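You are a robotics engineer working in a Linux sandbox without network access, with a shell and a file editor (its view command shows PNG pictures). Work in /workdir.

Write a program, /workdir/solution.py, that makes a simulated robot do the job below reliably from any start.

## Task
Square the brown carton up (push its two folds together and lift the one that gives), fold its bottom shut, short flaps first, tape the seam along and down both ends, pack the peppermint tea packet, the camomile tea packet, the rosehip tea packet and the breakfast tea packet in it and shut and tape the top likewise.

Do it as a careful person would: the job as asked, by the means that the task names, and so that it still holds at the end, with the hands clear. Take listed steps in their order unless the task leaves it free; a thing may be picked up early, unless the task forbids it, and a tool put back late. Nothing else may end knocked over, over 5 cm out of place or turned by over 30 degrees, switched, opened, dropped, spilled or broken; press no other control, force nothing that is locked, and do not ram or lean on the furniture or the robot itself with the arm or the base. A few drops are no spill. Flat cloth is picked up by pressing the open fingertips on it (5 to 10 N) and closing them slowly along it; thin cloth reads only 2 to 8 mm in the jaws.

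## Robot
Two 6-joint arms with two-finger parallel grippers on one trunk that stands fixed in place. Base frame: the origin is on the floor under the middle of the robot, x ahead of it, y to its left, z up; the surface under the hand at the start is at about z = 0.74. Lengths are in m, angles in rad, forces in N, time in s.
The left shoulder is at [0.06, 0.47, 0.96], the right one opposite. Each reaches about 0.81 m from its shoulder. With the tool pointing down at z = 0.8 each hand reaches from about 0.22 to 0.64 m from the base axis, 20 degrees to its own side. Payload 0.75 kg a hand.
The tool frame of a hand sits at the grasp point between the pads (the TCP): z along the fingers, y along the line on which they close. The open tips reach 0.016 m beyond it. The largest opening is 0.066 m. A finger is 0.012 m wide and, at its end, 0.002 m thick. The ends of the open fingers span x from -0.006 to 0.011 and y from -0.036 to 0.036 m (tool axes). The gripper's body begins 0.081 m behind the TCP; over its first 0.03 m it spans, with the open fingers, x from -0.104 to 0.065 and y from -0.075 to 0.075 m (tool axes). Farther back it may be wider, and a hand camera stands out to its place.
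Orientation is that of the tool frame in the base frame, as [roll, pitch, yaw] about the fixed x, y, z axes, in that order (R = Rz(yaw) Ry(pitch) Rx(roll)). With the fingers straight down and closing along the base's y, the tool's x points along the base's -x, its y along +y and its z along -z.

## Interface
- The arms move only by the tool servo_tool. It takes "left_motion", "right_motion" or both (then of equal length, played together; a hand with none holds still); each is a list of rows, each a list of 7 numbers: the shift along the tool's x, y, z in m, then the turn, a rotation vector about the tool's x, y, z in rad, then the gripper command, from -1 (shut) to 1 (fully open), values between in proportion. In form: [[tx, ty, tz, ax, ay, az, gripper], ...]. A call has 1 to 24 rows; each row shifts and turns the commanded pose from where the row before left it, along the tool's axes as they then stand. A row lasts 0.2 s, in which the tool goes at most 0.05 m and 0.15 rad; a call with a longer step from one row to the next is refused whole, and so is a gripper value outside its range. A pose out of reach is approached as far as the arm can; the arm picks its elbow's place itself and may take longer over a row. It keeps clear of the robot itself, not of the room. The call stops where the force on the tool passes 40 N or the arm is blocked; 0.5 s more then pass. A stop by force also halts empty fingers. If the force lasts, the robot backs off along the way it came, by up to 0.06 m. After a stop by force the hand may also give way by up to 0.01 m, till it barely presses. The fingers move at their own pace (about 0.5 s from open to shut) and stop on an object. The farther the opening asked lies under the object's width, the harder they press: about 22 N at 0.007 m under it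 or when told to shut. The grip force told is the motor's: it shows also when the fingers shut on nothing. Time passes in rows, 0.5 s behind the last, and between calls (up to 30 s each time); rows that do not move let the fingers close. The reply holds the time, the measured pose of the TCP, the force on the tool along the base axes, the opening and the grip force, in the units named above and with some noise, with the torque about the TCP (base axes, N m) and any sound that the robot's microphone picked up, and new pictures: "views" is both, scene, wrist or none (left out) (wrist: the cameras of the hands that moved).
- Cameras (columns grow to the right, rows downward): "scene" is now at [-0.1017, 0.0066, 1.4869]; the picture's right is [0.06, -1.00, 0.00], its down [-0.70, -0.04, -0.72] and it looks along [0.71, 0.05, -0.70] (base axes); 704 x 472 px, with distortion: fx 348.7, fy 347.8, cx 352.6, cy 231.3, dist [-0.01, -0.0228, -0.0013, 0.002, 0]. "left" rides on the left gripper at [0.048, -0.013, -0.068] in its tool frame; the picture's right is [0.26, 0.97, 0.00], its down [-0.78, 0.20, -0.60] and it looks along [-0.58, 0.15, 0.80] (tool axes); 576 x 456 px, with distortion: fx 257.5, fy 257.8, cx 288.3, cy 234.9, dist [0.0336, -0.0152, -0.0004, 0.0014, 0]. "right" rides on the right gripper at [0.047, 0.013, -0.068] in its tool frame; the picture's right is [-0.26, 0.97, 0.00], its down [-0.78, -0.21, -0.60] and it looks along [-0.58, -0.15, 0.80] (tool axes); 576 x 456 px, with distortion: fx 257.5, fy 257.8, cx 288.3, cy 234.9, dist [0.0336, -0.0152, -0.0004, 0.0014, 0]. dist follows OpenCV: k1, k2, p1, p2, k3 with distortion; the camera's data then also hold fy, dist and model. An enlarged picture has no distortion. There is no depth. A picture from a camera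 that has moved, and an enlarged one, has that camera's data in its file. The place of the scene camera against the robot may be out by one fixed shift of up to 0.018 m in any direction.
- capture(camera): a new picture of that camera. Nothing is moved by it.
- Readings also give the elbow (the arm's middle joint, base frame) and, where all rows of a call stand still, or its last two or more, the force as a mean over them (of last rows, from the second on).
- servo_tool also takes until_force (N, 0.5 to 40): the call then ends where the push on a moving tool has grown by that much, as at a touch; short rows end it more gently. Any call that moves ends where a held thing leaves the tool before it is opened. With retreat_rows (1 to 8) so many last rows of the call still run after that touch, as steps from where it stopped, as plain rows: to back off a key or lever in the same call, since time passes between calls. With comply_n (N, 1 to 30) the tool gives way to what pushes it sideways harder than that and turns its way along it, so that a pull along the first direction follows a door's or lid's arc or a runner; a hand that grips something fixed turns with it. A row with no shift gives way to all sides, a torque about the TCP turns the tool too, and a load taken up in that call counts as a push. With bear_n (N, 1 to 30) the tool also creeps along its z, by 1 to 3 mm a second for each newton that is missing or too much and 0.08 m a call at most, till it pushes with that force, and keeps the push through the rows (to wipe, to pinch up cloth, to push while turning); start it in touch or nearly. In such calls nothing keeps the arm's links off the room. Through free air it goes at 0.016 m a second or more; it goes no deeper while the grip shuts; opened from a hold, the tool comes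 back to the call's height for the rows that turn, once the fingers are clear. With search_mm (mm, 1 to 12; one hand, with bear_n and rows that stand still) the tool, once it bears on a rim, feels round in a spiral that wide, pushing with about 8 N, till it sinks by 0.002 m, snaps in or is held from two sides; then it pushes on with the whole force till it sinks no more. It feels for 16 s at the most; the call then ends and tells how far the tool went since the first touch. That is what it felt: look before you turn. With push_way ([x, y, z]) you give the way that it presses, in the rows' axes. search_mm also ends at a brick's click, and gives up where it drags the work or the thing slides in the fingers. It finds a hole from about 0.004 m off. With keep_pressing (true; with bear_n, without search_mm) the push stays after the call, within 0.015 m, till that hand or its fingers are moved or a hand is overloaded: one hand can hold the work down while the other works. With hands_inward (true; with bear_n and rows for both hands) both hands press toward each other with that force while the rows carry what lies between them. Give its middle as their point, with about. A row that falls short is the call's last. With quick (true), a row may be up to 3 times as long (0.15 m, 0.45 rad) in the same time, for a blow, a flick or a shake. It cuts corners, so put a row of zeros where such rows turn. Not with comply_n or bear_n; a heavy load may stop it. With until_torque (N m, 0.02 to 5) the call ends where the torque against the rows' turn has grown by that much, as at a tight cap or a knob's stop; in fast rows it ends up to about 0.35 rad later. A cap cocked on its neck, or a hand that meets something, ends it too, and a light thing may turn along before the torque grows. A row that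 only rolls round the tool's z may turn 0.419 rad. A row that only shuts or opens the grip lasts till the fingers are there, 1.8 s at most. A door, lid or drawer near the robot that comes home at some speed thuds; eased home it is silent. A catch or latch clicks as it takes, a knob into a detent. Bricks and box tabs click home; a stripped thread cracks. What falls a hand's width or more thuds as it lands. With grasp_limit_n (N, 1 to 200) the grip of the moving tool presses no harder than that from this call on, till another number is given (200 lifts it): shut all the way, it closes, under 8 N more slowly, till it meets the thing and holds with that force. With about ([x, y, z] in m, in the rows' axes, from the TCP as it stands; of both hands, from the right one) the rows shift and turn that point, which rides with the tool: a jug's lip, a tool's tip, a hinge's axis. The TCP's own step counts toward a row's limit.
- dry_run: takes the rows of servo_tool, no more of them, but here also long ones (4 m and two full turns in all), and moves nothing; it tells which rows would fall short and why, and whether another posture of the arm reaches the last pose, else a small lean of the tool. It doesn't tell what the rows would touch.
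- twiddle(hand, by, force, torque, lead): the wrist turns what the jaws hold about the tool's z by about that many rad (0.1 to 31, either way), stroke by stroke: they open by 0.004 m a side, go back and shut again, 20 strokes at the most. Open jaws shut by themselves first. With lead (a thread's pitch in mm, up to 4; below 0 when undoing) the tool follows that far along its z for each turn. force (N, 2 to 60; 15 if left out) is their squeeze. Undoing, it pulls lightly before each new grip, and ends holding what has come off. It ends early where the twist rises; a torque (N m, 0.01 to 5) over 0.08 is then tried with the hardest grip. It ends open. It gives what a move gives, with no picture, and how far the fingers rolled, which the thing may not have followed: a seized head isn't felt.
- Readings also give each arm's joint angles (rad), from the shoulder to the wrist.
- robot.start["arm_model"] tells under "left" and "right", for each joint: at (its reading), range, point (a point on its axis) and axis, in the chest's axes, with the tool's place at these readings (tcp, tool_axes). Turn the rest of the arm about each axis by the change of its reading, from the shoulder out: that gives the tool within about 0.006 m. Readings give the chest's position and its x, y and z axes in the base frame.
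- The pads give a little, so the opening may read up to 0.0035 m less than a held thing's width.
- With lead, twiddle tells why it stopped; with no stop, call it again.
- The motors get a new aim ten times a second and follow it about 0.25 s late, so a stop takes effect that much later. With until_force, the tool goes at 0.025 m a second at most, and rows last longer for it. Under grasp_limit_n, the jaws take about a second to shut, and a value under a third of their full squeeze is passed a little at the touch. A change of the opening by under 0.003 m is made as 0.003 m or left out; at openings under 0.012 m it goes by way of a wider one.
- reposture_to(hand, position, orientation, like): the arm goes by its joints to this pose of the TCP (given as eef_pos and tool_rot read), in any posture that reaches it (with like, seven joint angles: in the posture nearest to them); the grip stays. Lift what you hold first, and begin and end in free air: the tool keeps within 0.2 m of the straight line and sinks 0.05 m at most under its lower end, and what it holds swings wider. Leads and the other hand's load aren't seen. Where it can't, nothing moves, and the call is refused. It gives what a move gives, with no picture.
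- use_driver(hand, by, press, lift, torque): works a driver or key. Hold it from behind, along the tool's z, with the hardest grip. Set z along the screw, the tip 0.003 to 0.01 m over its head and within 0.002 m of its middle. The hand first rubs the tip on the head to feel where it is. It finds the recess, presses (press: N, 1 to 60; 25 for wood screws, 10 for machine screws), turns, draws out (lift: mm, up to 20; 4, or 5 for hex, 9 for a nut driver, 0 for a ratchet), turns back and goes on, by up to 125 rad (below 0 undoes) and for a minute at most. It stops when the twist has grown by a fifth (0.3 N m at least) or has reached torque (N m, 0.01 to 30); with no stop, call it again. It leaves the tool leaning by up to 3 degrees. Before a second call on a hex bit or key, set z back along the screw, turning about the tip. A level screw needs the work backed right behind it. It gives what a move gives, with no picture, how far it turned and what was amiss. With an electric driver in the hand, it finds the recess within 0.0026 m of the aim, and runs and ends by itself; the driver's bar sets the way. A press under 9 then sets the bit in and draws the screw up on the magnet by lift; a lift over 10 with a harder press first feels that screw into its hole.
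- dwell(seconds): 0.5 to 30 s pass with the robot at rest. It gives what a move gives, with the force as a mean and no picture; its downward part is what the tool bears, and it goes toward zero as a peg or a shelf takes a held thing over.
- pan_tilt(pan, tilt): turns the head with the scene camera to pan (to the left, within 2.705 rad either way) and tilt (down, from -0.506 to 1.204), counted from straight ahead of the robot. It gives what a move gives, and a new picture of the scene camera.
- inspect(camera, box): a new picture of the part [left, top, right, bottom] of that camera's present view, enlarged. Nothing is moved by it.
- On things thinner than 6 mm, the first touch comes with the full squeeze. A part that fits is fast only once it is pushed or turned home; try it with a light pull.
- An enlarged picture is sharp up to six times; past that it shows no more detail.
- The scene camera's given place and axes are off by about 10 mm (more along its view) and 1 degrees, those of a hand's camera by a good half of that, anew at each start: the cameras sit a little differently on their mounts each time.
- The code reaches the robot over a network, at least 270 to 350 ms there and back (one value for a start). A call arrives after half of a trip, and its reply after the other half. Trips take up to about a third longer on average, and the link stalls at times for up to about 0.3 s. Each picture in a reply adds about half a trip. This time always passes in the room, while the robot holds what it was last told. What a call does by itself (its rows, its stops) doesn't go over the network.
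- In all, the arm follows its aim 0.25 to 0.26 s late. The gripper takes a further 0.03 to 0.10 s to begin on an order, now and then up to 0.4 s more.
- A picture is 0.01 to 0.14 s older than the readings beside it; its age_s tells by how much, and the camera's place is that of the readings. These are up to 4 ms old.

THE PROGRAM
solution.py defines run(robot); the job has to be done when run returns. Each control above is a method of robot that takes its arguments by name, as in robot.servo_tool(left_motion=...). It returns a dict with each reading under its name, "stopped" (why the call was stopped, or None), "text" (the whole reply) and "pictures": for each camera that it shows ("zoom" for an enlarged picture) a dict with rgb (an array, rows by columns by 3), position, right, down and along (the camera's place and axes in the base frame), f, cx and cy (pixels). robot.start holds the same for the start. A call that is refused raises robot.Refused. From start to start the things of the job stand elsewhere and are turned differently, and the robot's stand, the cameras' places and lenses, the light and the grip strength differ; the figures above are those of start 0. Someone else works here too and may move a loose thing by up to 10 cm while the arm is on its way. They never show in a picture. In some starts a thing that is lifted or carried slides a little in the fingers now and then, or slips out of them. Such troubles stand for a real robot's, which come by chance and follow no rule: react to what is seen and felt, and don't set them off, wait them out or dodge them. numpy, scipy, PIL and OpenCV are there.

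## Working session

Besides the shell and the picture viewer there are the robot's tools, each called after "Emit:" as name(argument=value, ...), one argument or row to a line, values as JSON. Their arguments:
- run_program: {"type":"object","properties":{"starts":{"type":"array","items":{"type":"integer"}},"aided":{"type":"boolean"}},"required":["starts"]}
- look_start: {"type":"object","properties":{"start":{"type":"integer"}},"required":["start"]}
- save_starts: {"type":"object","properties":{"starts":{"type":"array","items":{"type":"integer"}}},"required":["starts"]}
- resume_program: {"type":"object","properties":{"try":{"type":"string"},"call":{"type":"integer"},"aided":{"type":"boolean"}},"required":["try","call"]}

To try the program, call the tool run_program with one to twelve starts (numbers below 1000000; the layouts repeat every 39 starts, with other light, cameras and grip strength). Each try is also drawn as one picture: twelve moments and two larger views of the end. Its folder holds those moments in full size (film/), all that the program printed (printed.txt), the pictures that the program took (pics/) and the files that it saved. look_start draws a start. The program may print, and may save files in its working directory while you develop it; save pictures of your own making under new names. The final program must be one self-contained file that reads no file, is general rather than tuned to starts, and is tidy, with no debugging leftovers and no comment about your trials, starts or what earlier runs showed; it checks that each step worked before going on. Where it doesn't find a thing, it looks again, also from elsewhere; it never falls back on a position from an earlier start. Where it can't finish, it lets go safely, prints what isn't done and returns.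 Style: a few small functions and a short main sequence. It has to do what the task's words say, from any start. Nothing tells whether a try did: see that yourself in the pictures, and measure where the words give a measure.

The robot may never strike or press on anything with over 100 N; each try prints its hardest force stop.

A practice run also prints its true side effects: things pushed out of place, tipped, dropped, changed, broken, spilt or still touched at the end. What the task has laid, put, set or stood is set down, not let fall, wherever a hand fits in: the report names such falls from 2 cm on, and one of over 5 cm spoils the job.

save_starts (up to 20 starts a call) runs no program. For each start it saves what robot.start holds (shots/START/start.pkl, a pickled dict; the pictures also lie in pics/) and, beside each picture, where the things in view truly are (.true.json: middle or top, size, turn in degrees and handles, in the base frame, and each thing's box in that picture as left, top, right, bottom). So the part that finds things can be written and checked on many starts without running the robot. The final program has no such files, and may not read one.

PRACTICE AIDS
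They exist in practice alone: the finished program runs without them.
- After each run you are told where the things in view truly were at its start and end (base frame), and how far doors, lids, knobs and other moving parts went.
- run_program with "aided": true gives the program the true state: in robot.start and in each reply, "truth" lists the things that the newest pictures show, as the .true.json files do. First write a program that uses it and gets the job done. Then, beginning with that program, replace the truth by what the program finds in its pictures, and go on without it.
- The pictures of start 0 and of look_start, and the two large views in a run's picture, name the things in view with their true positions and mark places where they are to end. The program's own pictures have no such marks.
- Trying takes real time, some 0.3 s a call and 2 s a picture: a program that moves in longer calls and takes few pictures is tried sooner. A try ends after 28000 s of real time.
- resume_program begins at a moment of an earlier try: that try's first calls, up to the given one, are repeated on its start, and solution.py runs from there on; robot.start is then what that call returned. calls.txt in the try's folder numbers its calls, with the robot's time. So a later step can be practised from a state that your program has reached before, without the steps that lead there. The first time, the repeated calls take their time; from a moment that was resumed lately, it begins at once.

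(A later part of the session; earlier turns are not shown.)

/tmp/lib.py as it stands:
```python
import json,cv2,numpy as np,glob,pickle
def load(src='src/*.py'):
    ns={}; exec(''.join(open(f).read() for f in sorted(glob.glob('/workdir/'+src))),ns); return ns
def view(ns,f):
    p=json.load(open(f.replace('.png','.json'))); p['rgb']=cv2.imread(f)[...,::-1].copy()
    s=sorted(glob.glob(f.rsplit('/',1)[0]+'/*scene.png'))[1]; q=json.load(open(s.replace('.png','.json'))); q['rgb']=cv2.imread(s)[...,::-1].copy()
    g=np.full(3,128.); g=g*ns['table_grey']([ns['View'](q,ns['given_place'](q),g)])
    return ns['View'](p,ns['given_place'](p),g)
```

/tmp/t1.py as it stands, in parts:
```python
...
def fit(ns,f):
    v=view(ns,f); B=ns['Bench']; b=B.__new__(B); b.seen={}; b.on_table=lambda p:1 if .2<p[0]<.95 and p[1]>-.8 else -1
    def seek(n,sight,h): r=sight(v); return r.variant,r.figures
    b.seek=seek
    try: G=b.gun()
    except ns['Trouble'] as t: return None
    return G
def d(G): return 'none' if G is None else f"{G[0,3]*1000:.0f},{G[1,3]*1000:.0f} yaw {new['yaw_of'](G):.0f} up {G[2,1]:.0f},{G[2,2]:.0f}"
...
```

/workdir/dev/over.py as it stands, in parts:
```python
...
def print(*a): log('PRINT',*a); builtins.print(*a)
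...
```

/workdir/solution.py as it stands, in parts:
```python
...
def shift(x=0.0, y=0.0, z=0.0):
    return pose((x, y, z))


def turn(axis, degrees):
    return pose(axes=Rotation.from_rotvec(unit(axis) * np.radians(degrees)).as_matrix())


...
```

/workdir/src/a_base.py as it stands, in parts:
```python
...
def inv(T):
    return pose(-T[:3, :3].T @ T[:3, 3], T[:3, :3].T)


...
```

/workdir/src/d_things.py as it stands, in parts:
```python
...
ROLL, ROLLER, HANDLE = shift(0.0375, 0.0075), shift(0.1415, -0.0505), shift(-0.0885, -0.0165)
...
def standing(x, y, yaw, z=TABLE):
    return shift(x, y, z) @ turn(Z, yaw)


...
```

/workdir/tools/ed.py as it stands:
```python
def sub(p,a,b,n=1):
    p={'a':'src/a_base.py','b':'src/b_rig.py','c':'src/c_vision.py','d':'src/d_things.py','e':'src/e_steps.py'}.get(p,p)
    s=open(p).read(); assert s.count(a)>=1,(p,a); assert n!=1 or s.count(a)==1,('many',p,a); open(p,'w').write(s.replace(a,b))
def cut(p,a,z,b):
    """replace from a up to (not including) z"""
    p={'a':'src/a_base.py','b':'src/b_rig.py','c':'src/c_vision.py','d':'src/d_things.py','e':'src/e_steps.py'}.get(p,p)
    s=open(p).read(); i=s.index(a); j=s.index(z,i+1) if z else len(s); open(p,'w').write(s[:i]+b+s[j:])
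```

View /tmp/m.png

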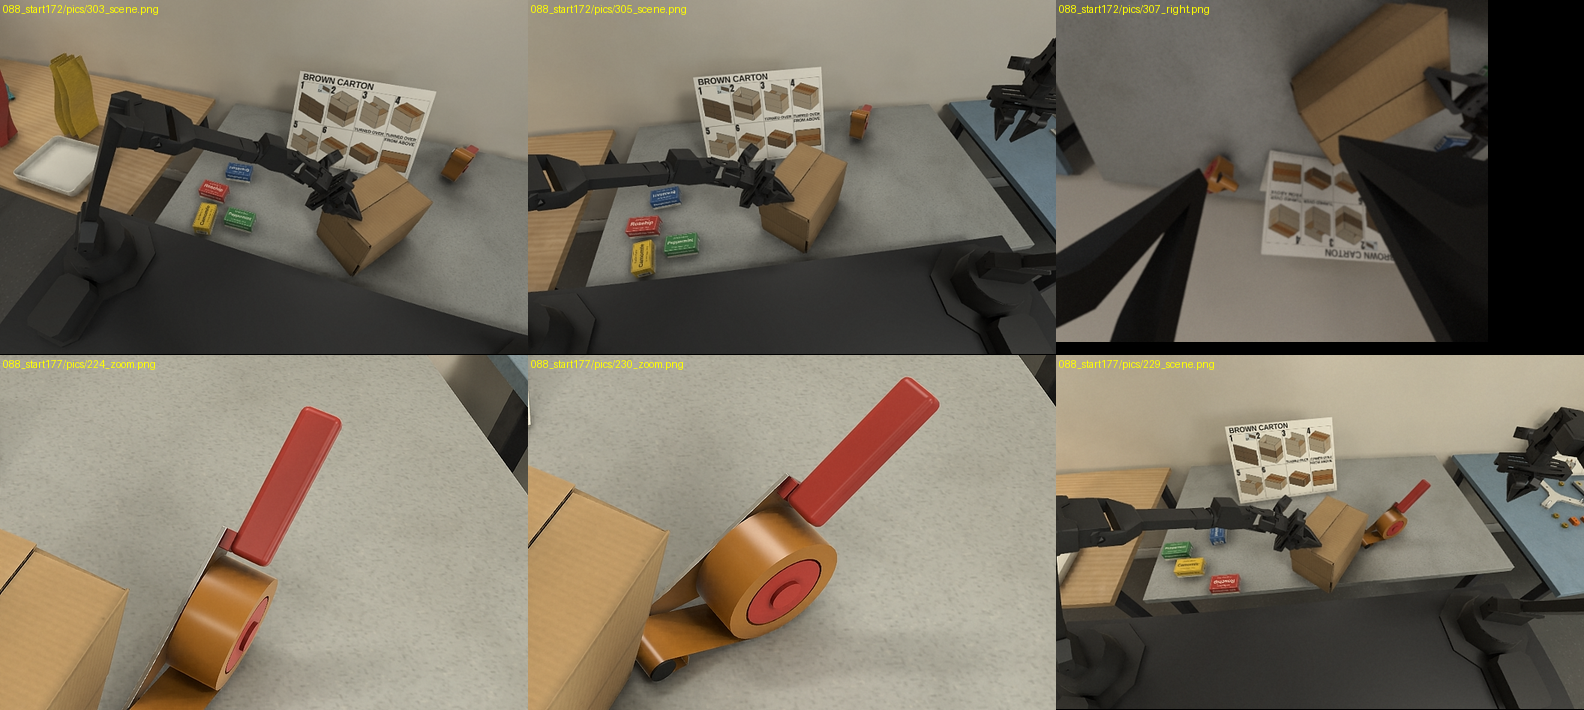

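```bash
cd /workdir && cp backup/solution_080.py solution.py && ls src && wc -l src/*.py && grep -n "GUN_RESTS" src/*.py && cat /tmp/t1.py && cat /tmp/t2.py
```

```text
a_base.py
b_rig.py
c_vision.py
d_things.py
e_steps.py
  230 src/a_base.py
  144 src/b_rig.py
  269 src/c_vision.py
  194 src/d_things.py
  752 src/e_steps.py
 1589 total
src/d_things.py:13:GUN_RESTS = [HANDLE @ shift(z=up) @ turn(Y, -pitch) @ turn(X, roll) @ inv(HANDLE)     # on its plate, upside down, on the roll's rim
src/d_things.py:177:            return view.sight(view.coloured("red", "tape"), shape, guesses, (0.008, 0.008, 6), GUN_RESTS)
src/e_steps.py:514:        G = standing(0.47 + tilt / 800, max(home[1, 3] - 0.08, -0.5), yaw) @ turn(heading(128), tilt) @ GUN_RESTS[rest]
import os; os.environ['OMP_NUM_THREADS']='1'
import sys,time; sys.path.insert(0,'/tmp')
from lib import *
cv2.setNumThreads(1)
new=load(); old=load('backup/src_080/*.py')
def fit(ns,f):
    v=view(ns,f); B=ns['Bench']; b=B.__new__(B); b.seen={}; b.on_table=lambda p:1 if .2<p[0]<.95 and p[1]>-.8 else -1
    def seek(n,sight,h): r=sight(v); return r.variant,r.figures
    b.seek=seek
    try: G=b.gun()
    except ns['Trouble'] as t: return None
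    return G
def d(G): return 'none' if G is None else f"{G[0,3]*1000:.0f},{G[1,3]*1000:.0f} yaw {new['yaw_of'](G):.0f} up {G[2,1]:.0f},{G[2,2]:.0f}"
def both(f):
    t=time.time(); a=fit(old,f); t1=time.time(); b=fit(new,f); return f,a,b,t1-t,time.time()-t1
if __name__=='__main__':
    R='/workdir/runs/'
    F=[R+'086_start172/pics/221_scene.png']+[sorted(glob.glob(R+r+'/pics/*'+k+'.png'))[-1] for r,k in(('085_start126','zoom'),('085_start126','scene'),('085_start159','zoom'),('085_start159','scene'),('080_start159','scene'))]
    from multiprocessing import Pool
    for f,a,b,t1,t2 in Pool(4).map(both,F): print(f[14:],d(a),'|',d(b),f'{t1:.1f} {t2:.1f}')
import sys,re; sys.path.insert(0,'/tmp')
from t1 import *
F=[]
for r in sorted(glob.glob('/workdir/runs/07[5679]_start*')):
    L=[l for l in open(r+'/calls.txt') if re.match(r'\s*\d+',l)]
    Z=sorted(glob.glob(r+'/pics/*zoom.png'),key=lambda f:int(f.split('/')[-1].split('_')[0]))
    C=[int(c) for c in re.findall(r'\[(\d+)\] see gun',open(r+'/log.txt').read())]
    for c in C[-2:-1]:
        if 'inspect' in L[c-1]: F.append(Z[-1-sum('inspect' in l for l in L[c:])])
for f in F:
    f,a,b,t1,t2=both(f); print(f[14:],d(a),'|',d(b),f'{t1:.1f} {t2:.1f}','' if d(a)==d(b) else '<<<',flush=True)
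```

```bash
cd /workdir && cat src/*.py > /tmp/new.py && diff backup/solution_080.py /tmp/new.py
```

```text
235c235
<         self.robot, self.reply, self.rips = robot, robot.start, 0
---
>         self.robot, self.reply, self.rips, self.troubles = robot, robot.start, 0, []
378c378
< OVERLOOK = np.array([0.7, -0.2, 1.2, 0.0, 1.2, 0.0])
---
> OVERLOOK = np.array([0.5, -0.2, 1.4, 0.0, 1.8, 0.0])
388a389,392
> class Cover(list):
>     """The corners of a colourless part of a shape, which hides the parts listed before it."""
> 
> 
455c459
<             cv2.fillConvexPoly(mask, cv2.convexHull((self.pixels(points) * 16).astype(np.int32)), 1, shift=4)
---
>             cv2.fillConvexPoly(mask, cv2.convexHull((self.pixels(points) * 16).astype(np.int32)), 1 - isinstance(points, Cover), shift=4)
540a545
>                 arm.grip = OPEN
649a655,657
> PLATE = np.c_[[(-0.034, 0.016), (-0.034, -0.039), (0.138, -0.056), (0.14, -0.046), (0.062, 0.02)], np.full(5, -0.028)]
> GUN_RESTS = [HANDLE @ shift(z=up) @ turn(Y, -pitch) @ turn(X, roll) @ inv(HANDLE)     # on its plate, upside down, on the roll's rim
>              for roll, pitch, up in ((0, 0, 0), (180, 4, -0.008), (-90, 20, 0.004), (90, 7, -0.01))]
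805,807d812
<         def shape(_, x, y, yaw):
<             return gun_shape(standing(x, y, yaw, GUN_LEVEL))
< 
809c814,818
<             place, _ = view.patch("red", TABLE + 0.05, lambda place: place[1] < leftmost and self.on_table(place) > -0.1, 0.001)
---
>             def shape(rest, x, y, yaw):
>                 G = standing(x, y, yaw, GUN_LEVEL) @ rest
>                 return gun_shape(G) + [Cover(apply(G, PLATE))] * bool(apply(inv(G), view.place[:3, 3])[2] < PLATE[0, 2])
> 
>             place, _ = view.patch("red", TABLE + 0.05, lambda place: place[1] < leftmost and self.on_table(place) > -0.15, 0.001)
811c820
<             return view.sight(view.coloured("red", "tape"), shape, guesses, (0.008, 0.008, 6))
---
>             return view.sight(view.coloured("red", "tape"), shape, guesses, (0.008, 0.008, 6), GUN_RESTS)
813c822,823
<         return standing(*self.seek("tape gun", sight, 0.24)[1], GUN_LEVEL)
---
>         rest, figures = self.seek("tape gun", sight, 0.24)
>         return standing(*figures, GUN_LEVEL) @ rest
1243c1253,1254
< GUN_WEIGHT, GUN_MIDDLE = 4.4, np.array([0.0265, 0, 0])
---
> GUN_WEIGHT, GUN_MIDDLE, HANDLE_WIDTHS = 4.4, np.array([0.0265, 0, 0]), (0.018, 0.026)
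> ALOFT = np.array([0.44, -0.5, 1.0])     # where the hand has room to swing the gun round
1324a1336,1394
> def handle_grips(arm, bench, G):
>     """Ways to lift the gun by its handle, whichever side it lies on, those from farthest behind first."""
>     upright = G @ turned_about(HANDLE[:3, 3], X, 180 * (G[2, 2] < 0))
>     parts = (G @ ROLL, (0.048, 0.048, 0.022)), (G @ HANDLE, (0.06, 0.006, 0.01)), (bench.station, BOX)
>     for degrees, way in product((46, 38, 15, -10, -28), (1, -1)):
>         T = upright @ on_handle(degrees, min(-0.055, degrees / 1000 - 0.065), 0.012, way)
>         goals = [Goal(T @ shift(z=-0.08), WIDE), Goal(T, SHUT), T @ shift(z=-0.08), pose(ALOFT, T[:3, :3])]
>         if hand_fits(T, (), parts) and arm.choose([goals]):
>             yield goals
> 
> 
> def gun_landings(home):
>     """Poses to let go of the gun in: on its plate, or tilted so that it settles on that, or else upside down but easy to take."""
>     yaws = sorted((-25, 25, -45), key=lambda yaw: abs(yaw + 10 - yaw_of(home)))
>     for (rest, tilt), yaw in product(((0, 0), (0, 51), (1, 0)), yaws):
>         G = standing(0.47 + tilt / 800, max(home[1, 3] - 0.08, -0.5), yaw) @ turn(heading(128), tilt) @ GUN_RESTS[rest]
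>         yield shift(z=TABLE + 0.003 - np.vstack([*gun_shape(G), apply(G, PLATE)])[:, 2].min()) @ G
> 
> 
> def nudge_gun(rig, place, travel, force):
>     """Move the shut fingertips a little way from a place, bearing down with a force."""
>     out = unit((place - rig.right.base[:3, 3]) * (1, 1, 0))
>     ways = [[Goal(shift(z=0.07) @ T @ shift(z=-0.04), SHUT), shift(z=0.008) @ T, Goal(T, push=-force * Z),
>              Goal(pose(travel) @ T, push=-force * Z), pose(travel + 0.08 * Z) @ T @ shift(z=-0.04)]
>             for T in (pointing(place, lean(out, degrees), np.cross(Z, out)) for degrees in (15, 35, 48, 60))]
>     rig.move(rig.approach({rig.right: ways}), tolerance=0.035)
>     return pose(travel)
> 
> 
> def retrieve_gun(rig, bench, G):
>     """Take a fallen gun one step on, and tell where to: tip it off its rim, carry it home, or else draw it within reach."""
>     arm, hub = rig.right, (G @ ROLL)[:3, 3]
>     if abs(G[2, 2]) < 0.5:
>         toward = G[:3, 2] * np.sign((ALOFT - hub) @ G[:3, 2] - 0.1)
>         return nudge_gun(rig, hub + 0.03 * Z - 0.065 * toward, 0.1 * toward, 0) @ G
>     for end, way in product(gun_landings(bench.gun_home), handle_grips(arm, bench, G)):
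>         T = end @ inv(G) @ way[1].pose
>         leaving = [shift(z=0.16) @ T, shift(z=0.015) @ T, Goal(T, OPEN), shift(z=0.05) @ T @ shift(z=-0.04), shift(z=0.16) @ T]
>         if hand_fits(T, (), [(bench.station, BOX)]) and T[2, 2] < 0.2 and arm.choose([leaving]):
>             rig.go(arm, *pick_up(rig, bench, "tape gun", arm, [way], (GUN_WEIGHT, apply(inv(T) @ end, GUN_MIDDLE)), HANDLE_WIDTHS))
>             path = rig.approach({arm: [leaving]})
>             rig.move(path, slice(1), tolerance=0.03)
>             arm.load = EMPTY
>             rig.move(path, slice(1, None), tolerance=0.035)
>             return end
>     return nudge_gun(rig, hub + 0.032 * Z, 0.14 * unit((ALOFT - hub) * (1, 1, 0)), 9) @ G
> 
> 
> def gun_near_home(rig, bench):
>     """The pose of the gun, which is first retrieved if it has fallen."""
>     for _ in range(6):
>         G = bench.gun()
>         if G[2, 2] > 0.9 and np.all(np.less(apart(G, bench.gun_home), (0.25, 85))):
>             return G
>         bench.expect("tape gun", retrieve_gun(rig, bench, G))
>         rig.rest(rig.right)
>     raise Trouble("the tape gun cannot be retrieved")
> 
> 
1326c1396
<     arm, G = rig.right, bench.gun()
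---
>     arm, G = rig.right, gun_near_home(rig, bench)
1332c1402
<         G = bench.gun()
---
>         G = gun_near_home(rig, bench)
1336c1406
<             (GUN_WEIGHT, apply(held, GUN_MIDDLE)), (0.018, 0.026))
---
>             (GUN_WEIGHT, apply(held, GUN_MIDDLE)), HANDLE_WIDTHS)
1343c1413
<         G = bench.gun()
---
>         G = gun_near_home(rig, bench)
1482c1552
<     """Try a step up to six times."""
---
>     """Try a step up to six times, unless the same trouble has come up too often."""
1487a1558
>             rig.troubles.append(str(trouble))
1489c1560
<             if not tries_left:
---
>             if not tries_left or rig.troubles.count(str(trouble)) > 12:
```

```bash
cd /workdir && sed -n 1,40p src/d_things.py && sed -n 160,194p src/d_things.py && grep -n "def sight" -A32 src/c_vision.py && ls runs/088_start177/pics | tail -12 && nproc
```

```text
# ---------------------------------------------------------------- the things and their shapes

LENGTH, WIDTH, FLAP = 0.1115, 0.076, 0.076    # half the carton's length and width; the depth of a flap
ON_FLAPS, UPRIGHT = 0.908, 0.836              # height of the upper hinges, standing on open flaps or on the bottom
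OPENINGS = 2, 14, 26, 38, 50, 62, 72, 82
FLAP_STATES = (0, 0, 0, 0), (40, 0, 40, 0), (88, 20, 88, 0), (88, 45, 88, 0), (88, 45, 88, 45), (90, 90, 90, 90)
PACKETS = {"peppermint tea": "green", "camomile tea": "yellow", "rosehip tea": "red", "breakfast tea": "blue"}
PACKET = np.array([0.042, 0.024, 0.019])      # half sizes
GUN_LEVEL, PINCH = TABLE + 0.029, np.array([-0.045, -0.0165, -0.01])
ROLL, ROLLER, HANDLE = shift(0.0375, 0.0075), shift(0.1415, -0.0505), shift(-0.0885, -0.0165)
LEAD = ROLLER @ turn(Z, -30) @ shift(-0.02)     # the tape between the roll and the roller
PLATE = np.c_[[(-0.034, 0.016), (-0.034, -0.039), (0.138, -0.056), (0.14, -0.046), (0.062, 0.02)], np.full(5, -0.028)]
GUN_RESTS = [HANDLE @ shift(z=up) @ turn(Y, -pitch) @ turn(X, roll) @ inv(HANDLE)     # on its plate, upside down, on the roll's rim
             for roll, pitch, up in ((0, 0, 0), (180, 4, -0.008), (-90, 20, 0.004), (90, 7, -0.01))]


def standing(x, y, yaw, z=TABLE):
    return shift(x, y, z) @ turn(Z, yaw)


def block(T, half):
    return apply(T, np.array(list(product((-1, 1), repeat=3))) * half)


def carton_shape(B, depth, shear=0, flaps=(0, 0, 0, 0)):
    """The walls and the upper flaps. B lies level with the upper hinges, its x along the seam."""
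    across = WIDTH * heading(90 - shear)
    rim = np.array([a * LENGTH * X + b * across for a, b in ((1, -1), (1, 1), (-1, 1), (-1, -1))]) * [1.01, 1.015, 1]
    solids = [np.r_[rim, rim - depth * Z]]
    for k, angle in enumerate(flaps):
        ends = rim[[k, k - 3]] + 0.004 * (k % 2) * Z
        solids.append(np.r_[ends, ends - FLAP * lean(heading(90 * k), angle)])
    return [apply(B, points) for points in solids]


def lying(flat, angle):
    """The frame B, bottom flaps foremost, of a carton that lies on its front wall and is opened by an angle."""
    return flat @ shift(0, -0.044, 0.002) @ turn(X, 90) @ pose(WIDTH * heading(angle))


        self.seek(name, sight, 0.12)
        return self.last_packet(name)

    def last_packet(self, name):
        return standing(*self.seen[name].figures, TABLE + PACKET[2])

    def gun(self):
        """The pose of the tape gun, which lies to the right of the red packet."""
        leftmost = self.last_packet("rosehip tea")[1, 3] - 0.15 if "rosehip tea" in self.seen else -0.24

        def sight(view):
            def shape(rest, x, y, yaw):
                G = standing(x, y, yaw, GUN_LEVEL) @ rest
                return gun_shape(G) + [Cover(apply(G, PLATE))] * bool(apply(inv(G), view.place[:3, 3])[2] < PLATE[0, 2])

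            place, _ = view.patch("red", TABLE + 0.05, lambda place: place[1] < leftmost and self.on_table(place) > -0.15, 0.001)
            guesses = [(*(standing(*place[:2], yaw) @ inv(part))[:2, 3], yaw) for yaw in range(-180, 180, 12) for part in (ROLL, HANDLE)]
            return view.sight(view.coloured("red", "tape"), shape, guesses, (0.008, 0.008, 6), GUN_RESTS)

        rest, figures = self.seek("tape gun", sight, 0.24)
        return standing(*figures, GUN_LEVEL) @ rest

    def held_gun(self, expected):
        """The pose of the gun, held with its nose down, allowing for the way it swings back once the roller bears."""
        def slipped(along, across, droop):
            return expected @ shift(along, 0, across) @ turned_about(ROLL[:3, 3], Y, droop)

        def shape(_, *figures):
            return gun_shape(slipped(*figures)) + [block(slipped(*figures) @ LEAD, (0.03, 0.008, 0.024))]

        view = self.zoom(expected[:3, 3], 0.27)
        along, across, droop = view.sight(view.coloured("red", "tape"), shape, [(0, 0, 0)], (0.006, 0.006, 4)).figures
        return slipped(along, across + 0.002 + 0.0013 * droop, droop)


109:    def sight(self, mask, shape, *search):
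110-        """Fit a shape, and see that it agrees with the picture and lies within it."""
111-        variant, figures = self.fit(mask, shape, *search)
112-        solids, mask = shape(variant, *figures), mask > 0
113-        inside, middle = self.outline(solids) > 0, np.vstack(solids).min(0) / 2 + np.vstack(solids).max(0) / 2
114-        marks, margin = inside & ~grown(~mask | self.plain, 1), grown(inside, 20) & ~grown(inside | self.coloured("any"), 3)
115-        require(marks.any() and margin.any() and inside.sum() == inside[1:-1, 1:-1].sum() and mask[inside].mean() > 0.45
116-                and (self.plain & ~mask)[inside].mean() < 0.13 and mask[grown(inside, 8) & ~grown(inside, 3)].mean() < 0.33,
117-                "a thing does not show in its shape")
118-        return Sighting(variant, figures, middle, *(self.points(region, middle) for region in (marks, margin)))
119-
120-    def points(self, region, place):
121-        """Points that show in a region of the picture, as far away as a place."""
122-        pixels = np.argwhere(region)[::1 + region.sum() // 2000, ::-1]
123-        return apply(self.place, self.rays(pixels) * apply(inv(self.place), place)[2])
124-
125-
126-class Eyes:
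127-    """The three cameras."""
128-
129-    def __init__(self, rig):
130-        self.rig, self.scene, self.table = rig, rig.reply["pictures"]["scene"], None
131-        self.greys = {name: np.full(3, 128.0) for name in ("scene", "left", "right")}
132-        self.mounts = [inv(arm.nominal(rig.readings(arm))) @ given_place(rig.reply["pictures"][arm.name]) for arm in rig.arms]
133-        self.assume(np.zeros(42))
134-
135-    def assume(self, errors):
136-        """Take on errors: of the scene camera's place and, for each arm, of its joints, camera and shoulder."""
137-        self.correction = from_six(errors[:6])
138-        for arm, mount, (offsets, camera, shoulder) in zip(self.rig.arms, self.mounts, errors[6:].reshape(2, 3, 6)):
139-            arm.joints, arm.offsets = arm.joints - arm.offsets + offsets, offsets.copy()
140-            arm.mount, arm.base = mount @ from_six(camera), arm.shoulder @ from_six(shoulder)
141-
452_scene.json
452_scene.png
453_zoom.json
453_zoom.png
455_zoom.json
455_zoom.png
457_zoom.json
457_zoom.png
459_zoom.json
459_zoom.png
467_zoom.json
467_zoom.png
2
```

```bash
cd /workdir && grep -n "def fit" -A24 src/c_vision.py && cat /tmp/lib.py && cat > /tmp/t5.py <<'E'
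import sys; sys.path.insert(0,'/tmp')
from t1 import *
n=new
for pitch in (-40,-45,-50,-55,-60):
    R=n['HANDLE'] @ n['turn'](n['Y'], -pitch) @ n['turn'](n['X'], -90) @ n['inv'](n['HANDLE'])
    G=n['standing'](0,0,0,n['GUN_LEVEL'])@R
    print(pitch,[round(s[:,2].min()-n['TABLE'],3) for s in n['gun_shape'](G)], round(n['apply'](G,n['PLATE'])[:,2].min()-n['TABLE'],3), (G@n['ROLL'])[:3,3].round(3))
E
python3 /tmp/t5.py; ls runs/088_start177/pics | grep -E "^2[23][0-9].*png"
```

```text
88:    def fit(self, mask, shape, guesses, steps, variants=(None,)):
89-        """The variant and the figures with which a shape covers most of the mask and least of the bare background."""
90-        votes = cv2.GaussianBlur(np.where(mask, mask, -0.05 - 0.95 * self.plain).astype(np.float32), (0, 0), 1.5)
91-
92-        def cost(figures, variant):
93-            outline = self.outline(shape(variant, *figures))
94-            return -cv2.mean(votes, outline)[0] * cv2.countNonZero(outline)
95-
96-        def improved(figures, variant, size):
97-            simplex = figures + size * np.vstack([np.zeros(len(steps)), np.diag(steps)])
98-            return minimize(cost, figures, (variant,), "Nelder-Mead", bounds=(figures + abs(size) * np.outer((-4, 4), steps)).T,
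99-                            options=dict(initial_simplex=simplex, maxfev=25 * len(steps))).x
100-
101-        def best(guesses, count):
102-            return sorted(product(guesses, variants), key=lambda start: cost(*start))[:count]
103-
104-        starts = sorted((best([guess], 1)[0] for guess in guesses), key=lambda start: cost(*start))[:12]
105-        for size, kept in ((1, 5), (-0.5, 3), (0.2, 1)):
106-            starts = best([improved(*start, size) for start in starts], kept)
107-        return starts[0][::-1]
108-
109-    def sight(self, mask, shape, *search):
110-        """Fit a shape, and see that it agrees with the picture and lies within it."""
111-        variant, figures = self.fit(mask, shape, *search)
112-        solids, mask = shape(variant, *figures), mask > 0
import json,cv2,numpy as np,glob,pickle
def load(src='src/*.py'):
    ns={}; exec(''.join(open(f).read() for f in sorted(glob.glob('/workdir/'+src))),ns); return ns
def view(ns,f):
    p=json.load(open(f.replace('.png','.json'))); p['rgb']=cv2.imread(f)[...,::-1].copy()
    s=sorted(glob.glob(f.rsplit('/',1)[0]+'/*scene.png'))[1]; q=json.load(open(s.replace('.png','.json'))); q['rgb']=cv2.imread(s)[...,::-1].copy()
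    g=np.full(3,128.); g=g*ns['table_grey']([ns['View'](q,ns['given_place'](q),g)])
    return ns['View'](p,ns['given_place'](p),g)
-40 [np.float64(-0.125), np.float64(-0.021)] -0.096 [-0.007 -0.016  0.67 ]
-45 [np.float64(-0.132), np.float64(-0.025)] -0.112 [-0.016 -0.016  0.663]
-50 [np.float64(-0.138), np.float64(-0.028)] -0.127 [-0.026 -0.016  0.657]
-55 [np.float64(-0.143), np.float64(-0.031)] -0.141 [-0.036 -0.016  0.652]
-60 [np.float64(-0.147), np.float64(-0.033)] -0.154 [-0.046 -0.016  0.648]
221_zoom.png
222_zoom.png
223_scene.png
224_zoom.png
228_zoom.png
229_scene.png
230_zoom.png
232_zoom.png
234_zoom.png
236_zoom.png
```

```bash
cd /workdir && cp -r src backup/src_088 && python3 - <<'E'
exec(open('tools/ed.py').read())
sub('d',"((0, 0, 0), (180, 4, -0.008), (-90, 20, 0.004), (90, 7, -0.01))]","((0, 0, 0), (180, 4, -0.008), (-90, 20, 0.004), (90, 7, -0.01), (-90, -51, 0.138))]")
sub('d',"""            guesses = [(*(standing(*place[:2], yaw) @ inv(part))[:2, 3], yaw) for yaw in range(-180, 180, 12) for part in (ROLL, HANDLE)]
""","""            raised = place + 0.138 * (view.place[:3, 3] - place) / (view.place[2, 3] - place[2])
            guesses = [(*(standing(*spot[:2], yaw) @ inv(part))[:2, 3], yaw)
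                       for yaw in range(-180, 180, 12) for spot, part in ((place, ROLL), (place, HANDLE), (raised, HANDLE))]
""")
E
cat > /tmp/t6.py <<'E'
import sys; sys.path.insert(0,'/tmp')
from t1 import *
def one(f):
    t=time.time(); G=fit(new,f); return f, d(G), None if G is None else round(G[2,0],2), round(time.time()-t,1)
R='/workdir/runs/'
F=[R+'088_start177/pics/'+k+'.png' for k in ('223_scene','224_zoom','229_scene','230_zoom')]
F+=[R+'086_start172/pics/221_scene.png']+[sorted(glob.glob(R+r+'/pics/*'+k+'.png'))[-1] for r,k in(('085_start126','zoom'),('085_start159','scene'),('080_start159','scene'))]
for f in F: print(*one(f),flush=True)
E
(timeout 100 python3 /tmp/t6.py > /tmp/o6.txt 2>&1 &) ; timeout 100 python3 /tmp/t2.py; cat /tmp/o6.txt
```

```text
075_start115/pics/462_zoom.png 541,-536 yaw 17 up 0,1 | 541,-536 yaw 17 up 0,1 2.9 3.4 
075_start119/pics/452_zoom.png 561,-586 yaw 19 up 0,1 | 561,-586 yaw 19 up 0,1 3.0 4.2 
075_start120/pics/405_zoom.png 556,-473 yaw 10 up 0,1 | 556,-473 yaw 10 up 0,1 3.3 4.1 
075_start121/pics/517_zoom.png 481,-556 yaw -4 up 0,1 | 481,-556 yaw -4 up 0,1 3.0 3.8 
075_start122/pics/474_zoom.png 414,-370 yaw 26 up 0,1 | 414,-370 yaw 26 up 0,1 2.5 4.2 
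075_start123/pics/435_zoom.png 493,-441 yaw 12 up 0,1 | 493,-441 yaw 12 up 0,1 2.0 2.9 
075_start124/pics/429_zoom.png 481,-513 yaw 0 up 0,1 | 481,-513 yaw 0 up 0,1 2.5 3.6 
075_start125/pics/444_zoom.png 497,-663 yaw 14 up 0,1 | 497,-662 yaw 14 up 0,1 2.3 3.4 <<<
075_start126/pics/591_zoom.png 469,-586 yaw -7 up 0,1 | 469,-586 yaw -7 up 0,1 1.9 2.8 
075_start127/pics/400_zoom.png 616,-455 yaw 20 up 0,1 | 616,-455 yaw 20 up 0,1 3.1 2.9 
075_start128/pics/553_zoom.png 496,-404 yaw 24 up 0,1 | 497,-404 yaw 24 up 0,1 2.3 2.6 <<<
075_start129/pics/538_zoom.png 542,-434 yaw 12 up 0,1 | 542,-434 yaw 12 up 0,1 2.9 3.8 
076_start126/pics/539_zoom.png 468,-596 yaw -8 up 0,1 | 468,-596 yaw -8 up 0,1 2.3 3.0 
076_start128/pics/439_zoom.png 479,-422 yaw 13 up 0,1 | 479,-422 yaw 13 up 0,1 2.7 3.0 
076_start129/pics/457_zoom.png 633,-466 yaw 49 up 0,1 | 633,-466 yaw 49 up 0,1 2.0 4.0 
076_start130/pics/459_zoom.png 529,-629 yaw 6 up 0,1 | 529,-629 yaw 6 up 0,1 2.3 2.9 
/workdir/runs/088_start177/pics/223_scene.png 471,-337 yaw 136 up -1,0 -0.78 3.6
/workdir/runs/088_start177/pics/224_zoom.png 497,-357 yaw 136 up -1,0 -0.78 3.9
/workdir/runs/088_start177/pics/229_scene.png 482,-356 yaw 106 up -1,0 -0.78 3.5
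/workdir/runs/088_start177/pics/230_zoom.png 484,-360 yaw 106 up -1,0 -0.78 3.9
/workdir/runs/086_start172/pics/221_scene.png 643,-506 yaw -156 up 0,-1 0.07 4.1
/workdir/runs/085_start126/pics/315_zoom.png 491,-413 yaw 131 up 0,-1 0.07 4.1
/workdir/runs/085_start159/pics/248_scene.png 744,-389 yaw 133 up -1,0 0.34 3.7
/workdir/runs/080_start159/pics/869_scene.png 554,-402 yaw 84 up 0,-1 0.07 4.0
```

```bash
cd /workdir && python3 - <<'E'
exec(open('tools/ed.py').read())
sub('d',"GUN_RESTS = [HANDLE @ shift(z=up) @ turn(Y, -pitch) @ turn(X, roll) @ inv(HANDLE)     # on its plate, upside down, on the roll's rim",
"# The gun can rest on its plate, upside down, or on the roll's rim and either its handle or its nose.\nGUN_RESTS = [HANDLE @ shift(z=up) @ turn(Y, -pitch) @ turn(X, roll) @ inv(HANDLE)")
E
cat src/*.py > solution.py && cp solution.py backup/solution_089.py && python3 -c "import solution" && grep -nE "truth|open\(|imwrite|pickle|debug|TODO|start [0-9]|trial" solution.py; grep -n "print(" solution.py; tail -48 solution.py; timeout 60 python3 /tmp/t3.py 4 | tail -8
```

```text
1560:            print(f"{step.__name__.replace('_', ' ')}: {trouble}")
1590:            print(f"Not done: {'; '.join(what for what, _ in STEPS[k:])} ({trouble}).")
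1592:    print("The carton is packed and taped.")
                set_down(rig, arm)
        arm.load, arm.ways_back = EMPTY, []
        with suppress(Trouble):
            if not np.allclose(arm.joints, REST, atol=0.1):
                rig.go(arm, Goal(arm.goal, opening(rig.width(arm) + 0.018) if rig.holds(arm) else None), tolerance=1)
                rig.go(arm, *arm.onward([shift(z=up) @ arm.goal @ shift(z=up - 0.13)] for up in (0.02, 0.07, 0.13)), tolerance=1)
    rig.reset(*arms)


def persist(rig, arms, step, *arguments):
    """Try a step up to six times, unless the same trouble has come up too often."""
    for tries_left in reversed(range(6)):
        try:
            return step(*arguments)
        except Trouble as trouble:
            print(f"{step.__name__.replace('_', ' ')}: {trouble}")
            rig.troubles.append(str(trouble))
            let_go(rig, arms)
            if not tries_left or rig.troubles.count(str(trouble)) > 12:
                raise


def seal(rig, bench, height):
    bring_to(rig, bench, bench.station, height)
    if not is_taped(rig, bench, height):
        shut(rig, bench, height)
        tape(rig, bench, height)
        require(is_taped(rig, bench, height), "the tape does not cover the seam and both ends")


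STEPS = [("square the carton up", [(calibrate,), (survey,), (lay_ready,), (square_up,), (stand_up,)]),
         ("shut and tape the bottom", [(bend_short_flap, ON_FLAPS, 0), (bend_short_flap, ON_FLAPS, 180), (seal, ON_FLAPS)]),
         ("pack the tea", [(make_room,), (turn_over,), *((pack, name) for name in PACKETS)]),
         ("shut and tape the top", [(bend_short_flap, UPRIGHT, 0), (bend_short_flap, UPRIGHT, 180), (seal, UPRIGHT)]),
         ("put the tape gun back", [(put_gun_back,)])]


def run(robot):
    rig = Rig(robot)
    bench = Bench(rig)
    for k, (_, steps) in enumerate(STEPS):
        try:
            for step, *arguments in steps:
                persist(rig, rig.arms, step, rig, bench, *arguments)
        except Trouble as trouble:
            print(f"Not done: {'; '.join(what for what, _ in STEPS[k:])} ({trouble}).")
            return
    print("The carton is packed and taped.")
0.64 -0.50 -153 k1 ok nudge k1 t0 (0.50,-0.52,-153); lean15 k1 t0 (0.47,-0.50,-25); lean46 k0 t51 (0.53,-0.50,-38); lean38 0.6s
0.49 -0.41 131 k1 ok lean15 k1 t0 (0.47,-0.50,-25); lean46 k0 t51 (0.53,-0.50,-38); lean38 0.5s
0.74 -0.39 133 k2 ok nudge k0 t0 (0.67,-0.46,133); nudge k0 t0 (0.54,-0.50,133); lean15 k0 t0 (0.47,-0.50,-25); lean38 0.4s
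0.55 -0.40 80 k1 ok lean46 k0 t51 (0.53,-0.50,-38); lean38 0.3s
4 ok
```

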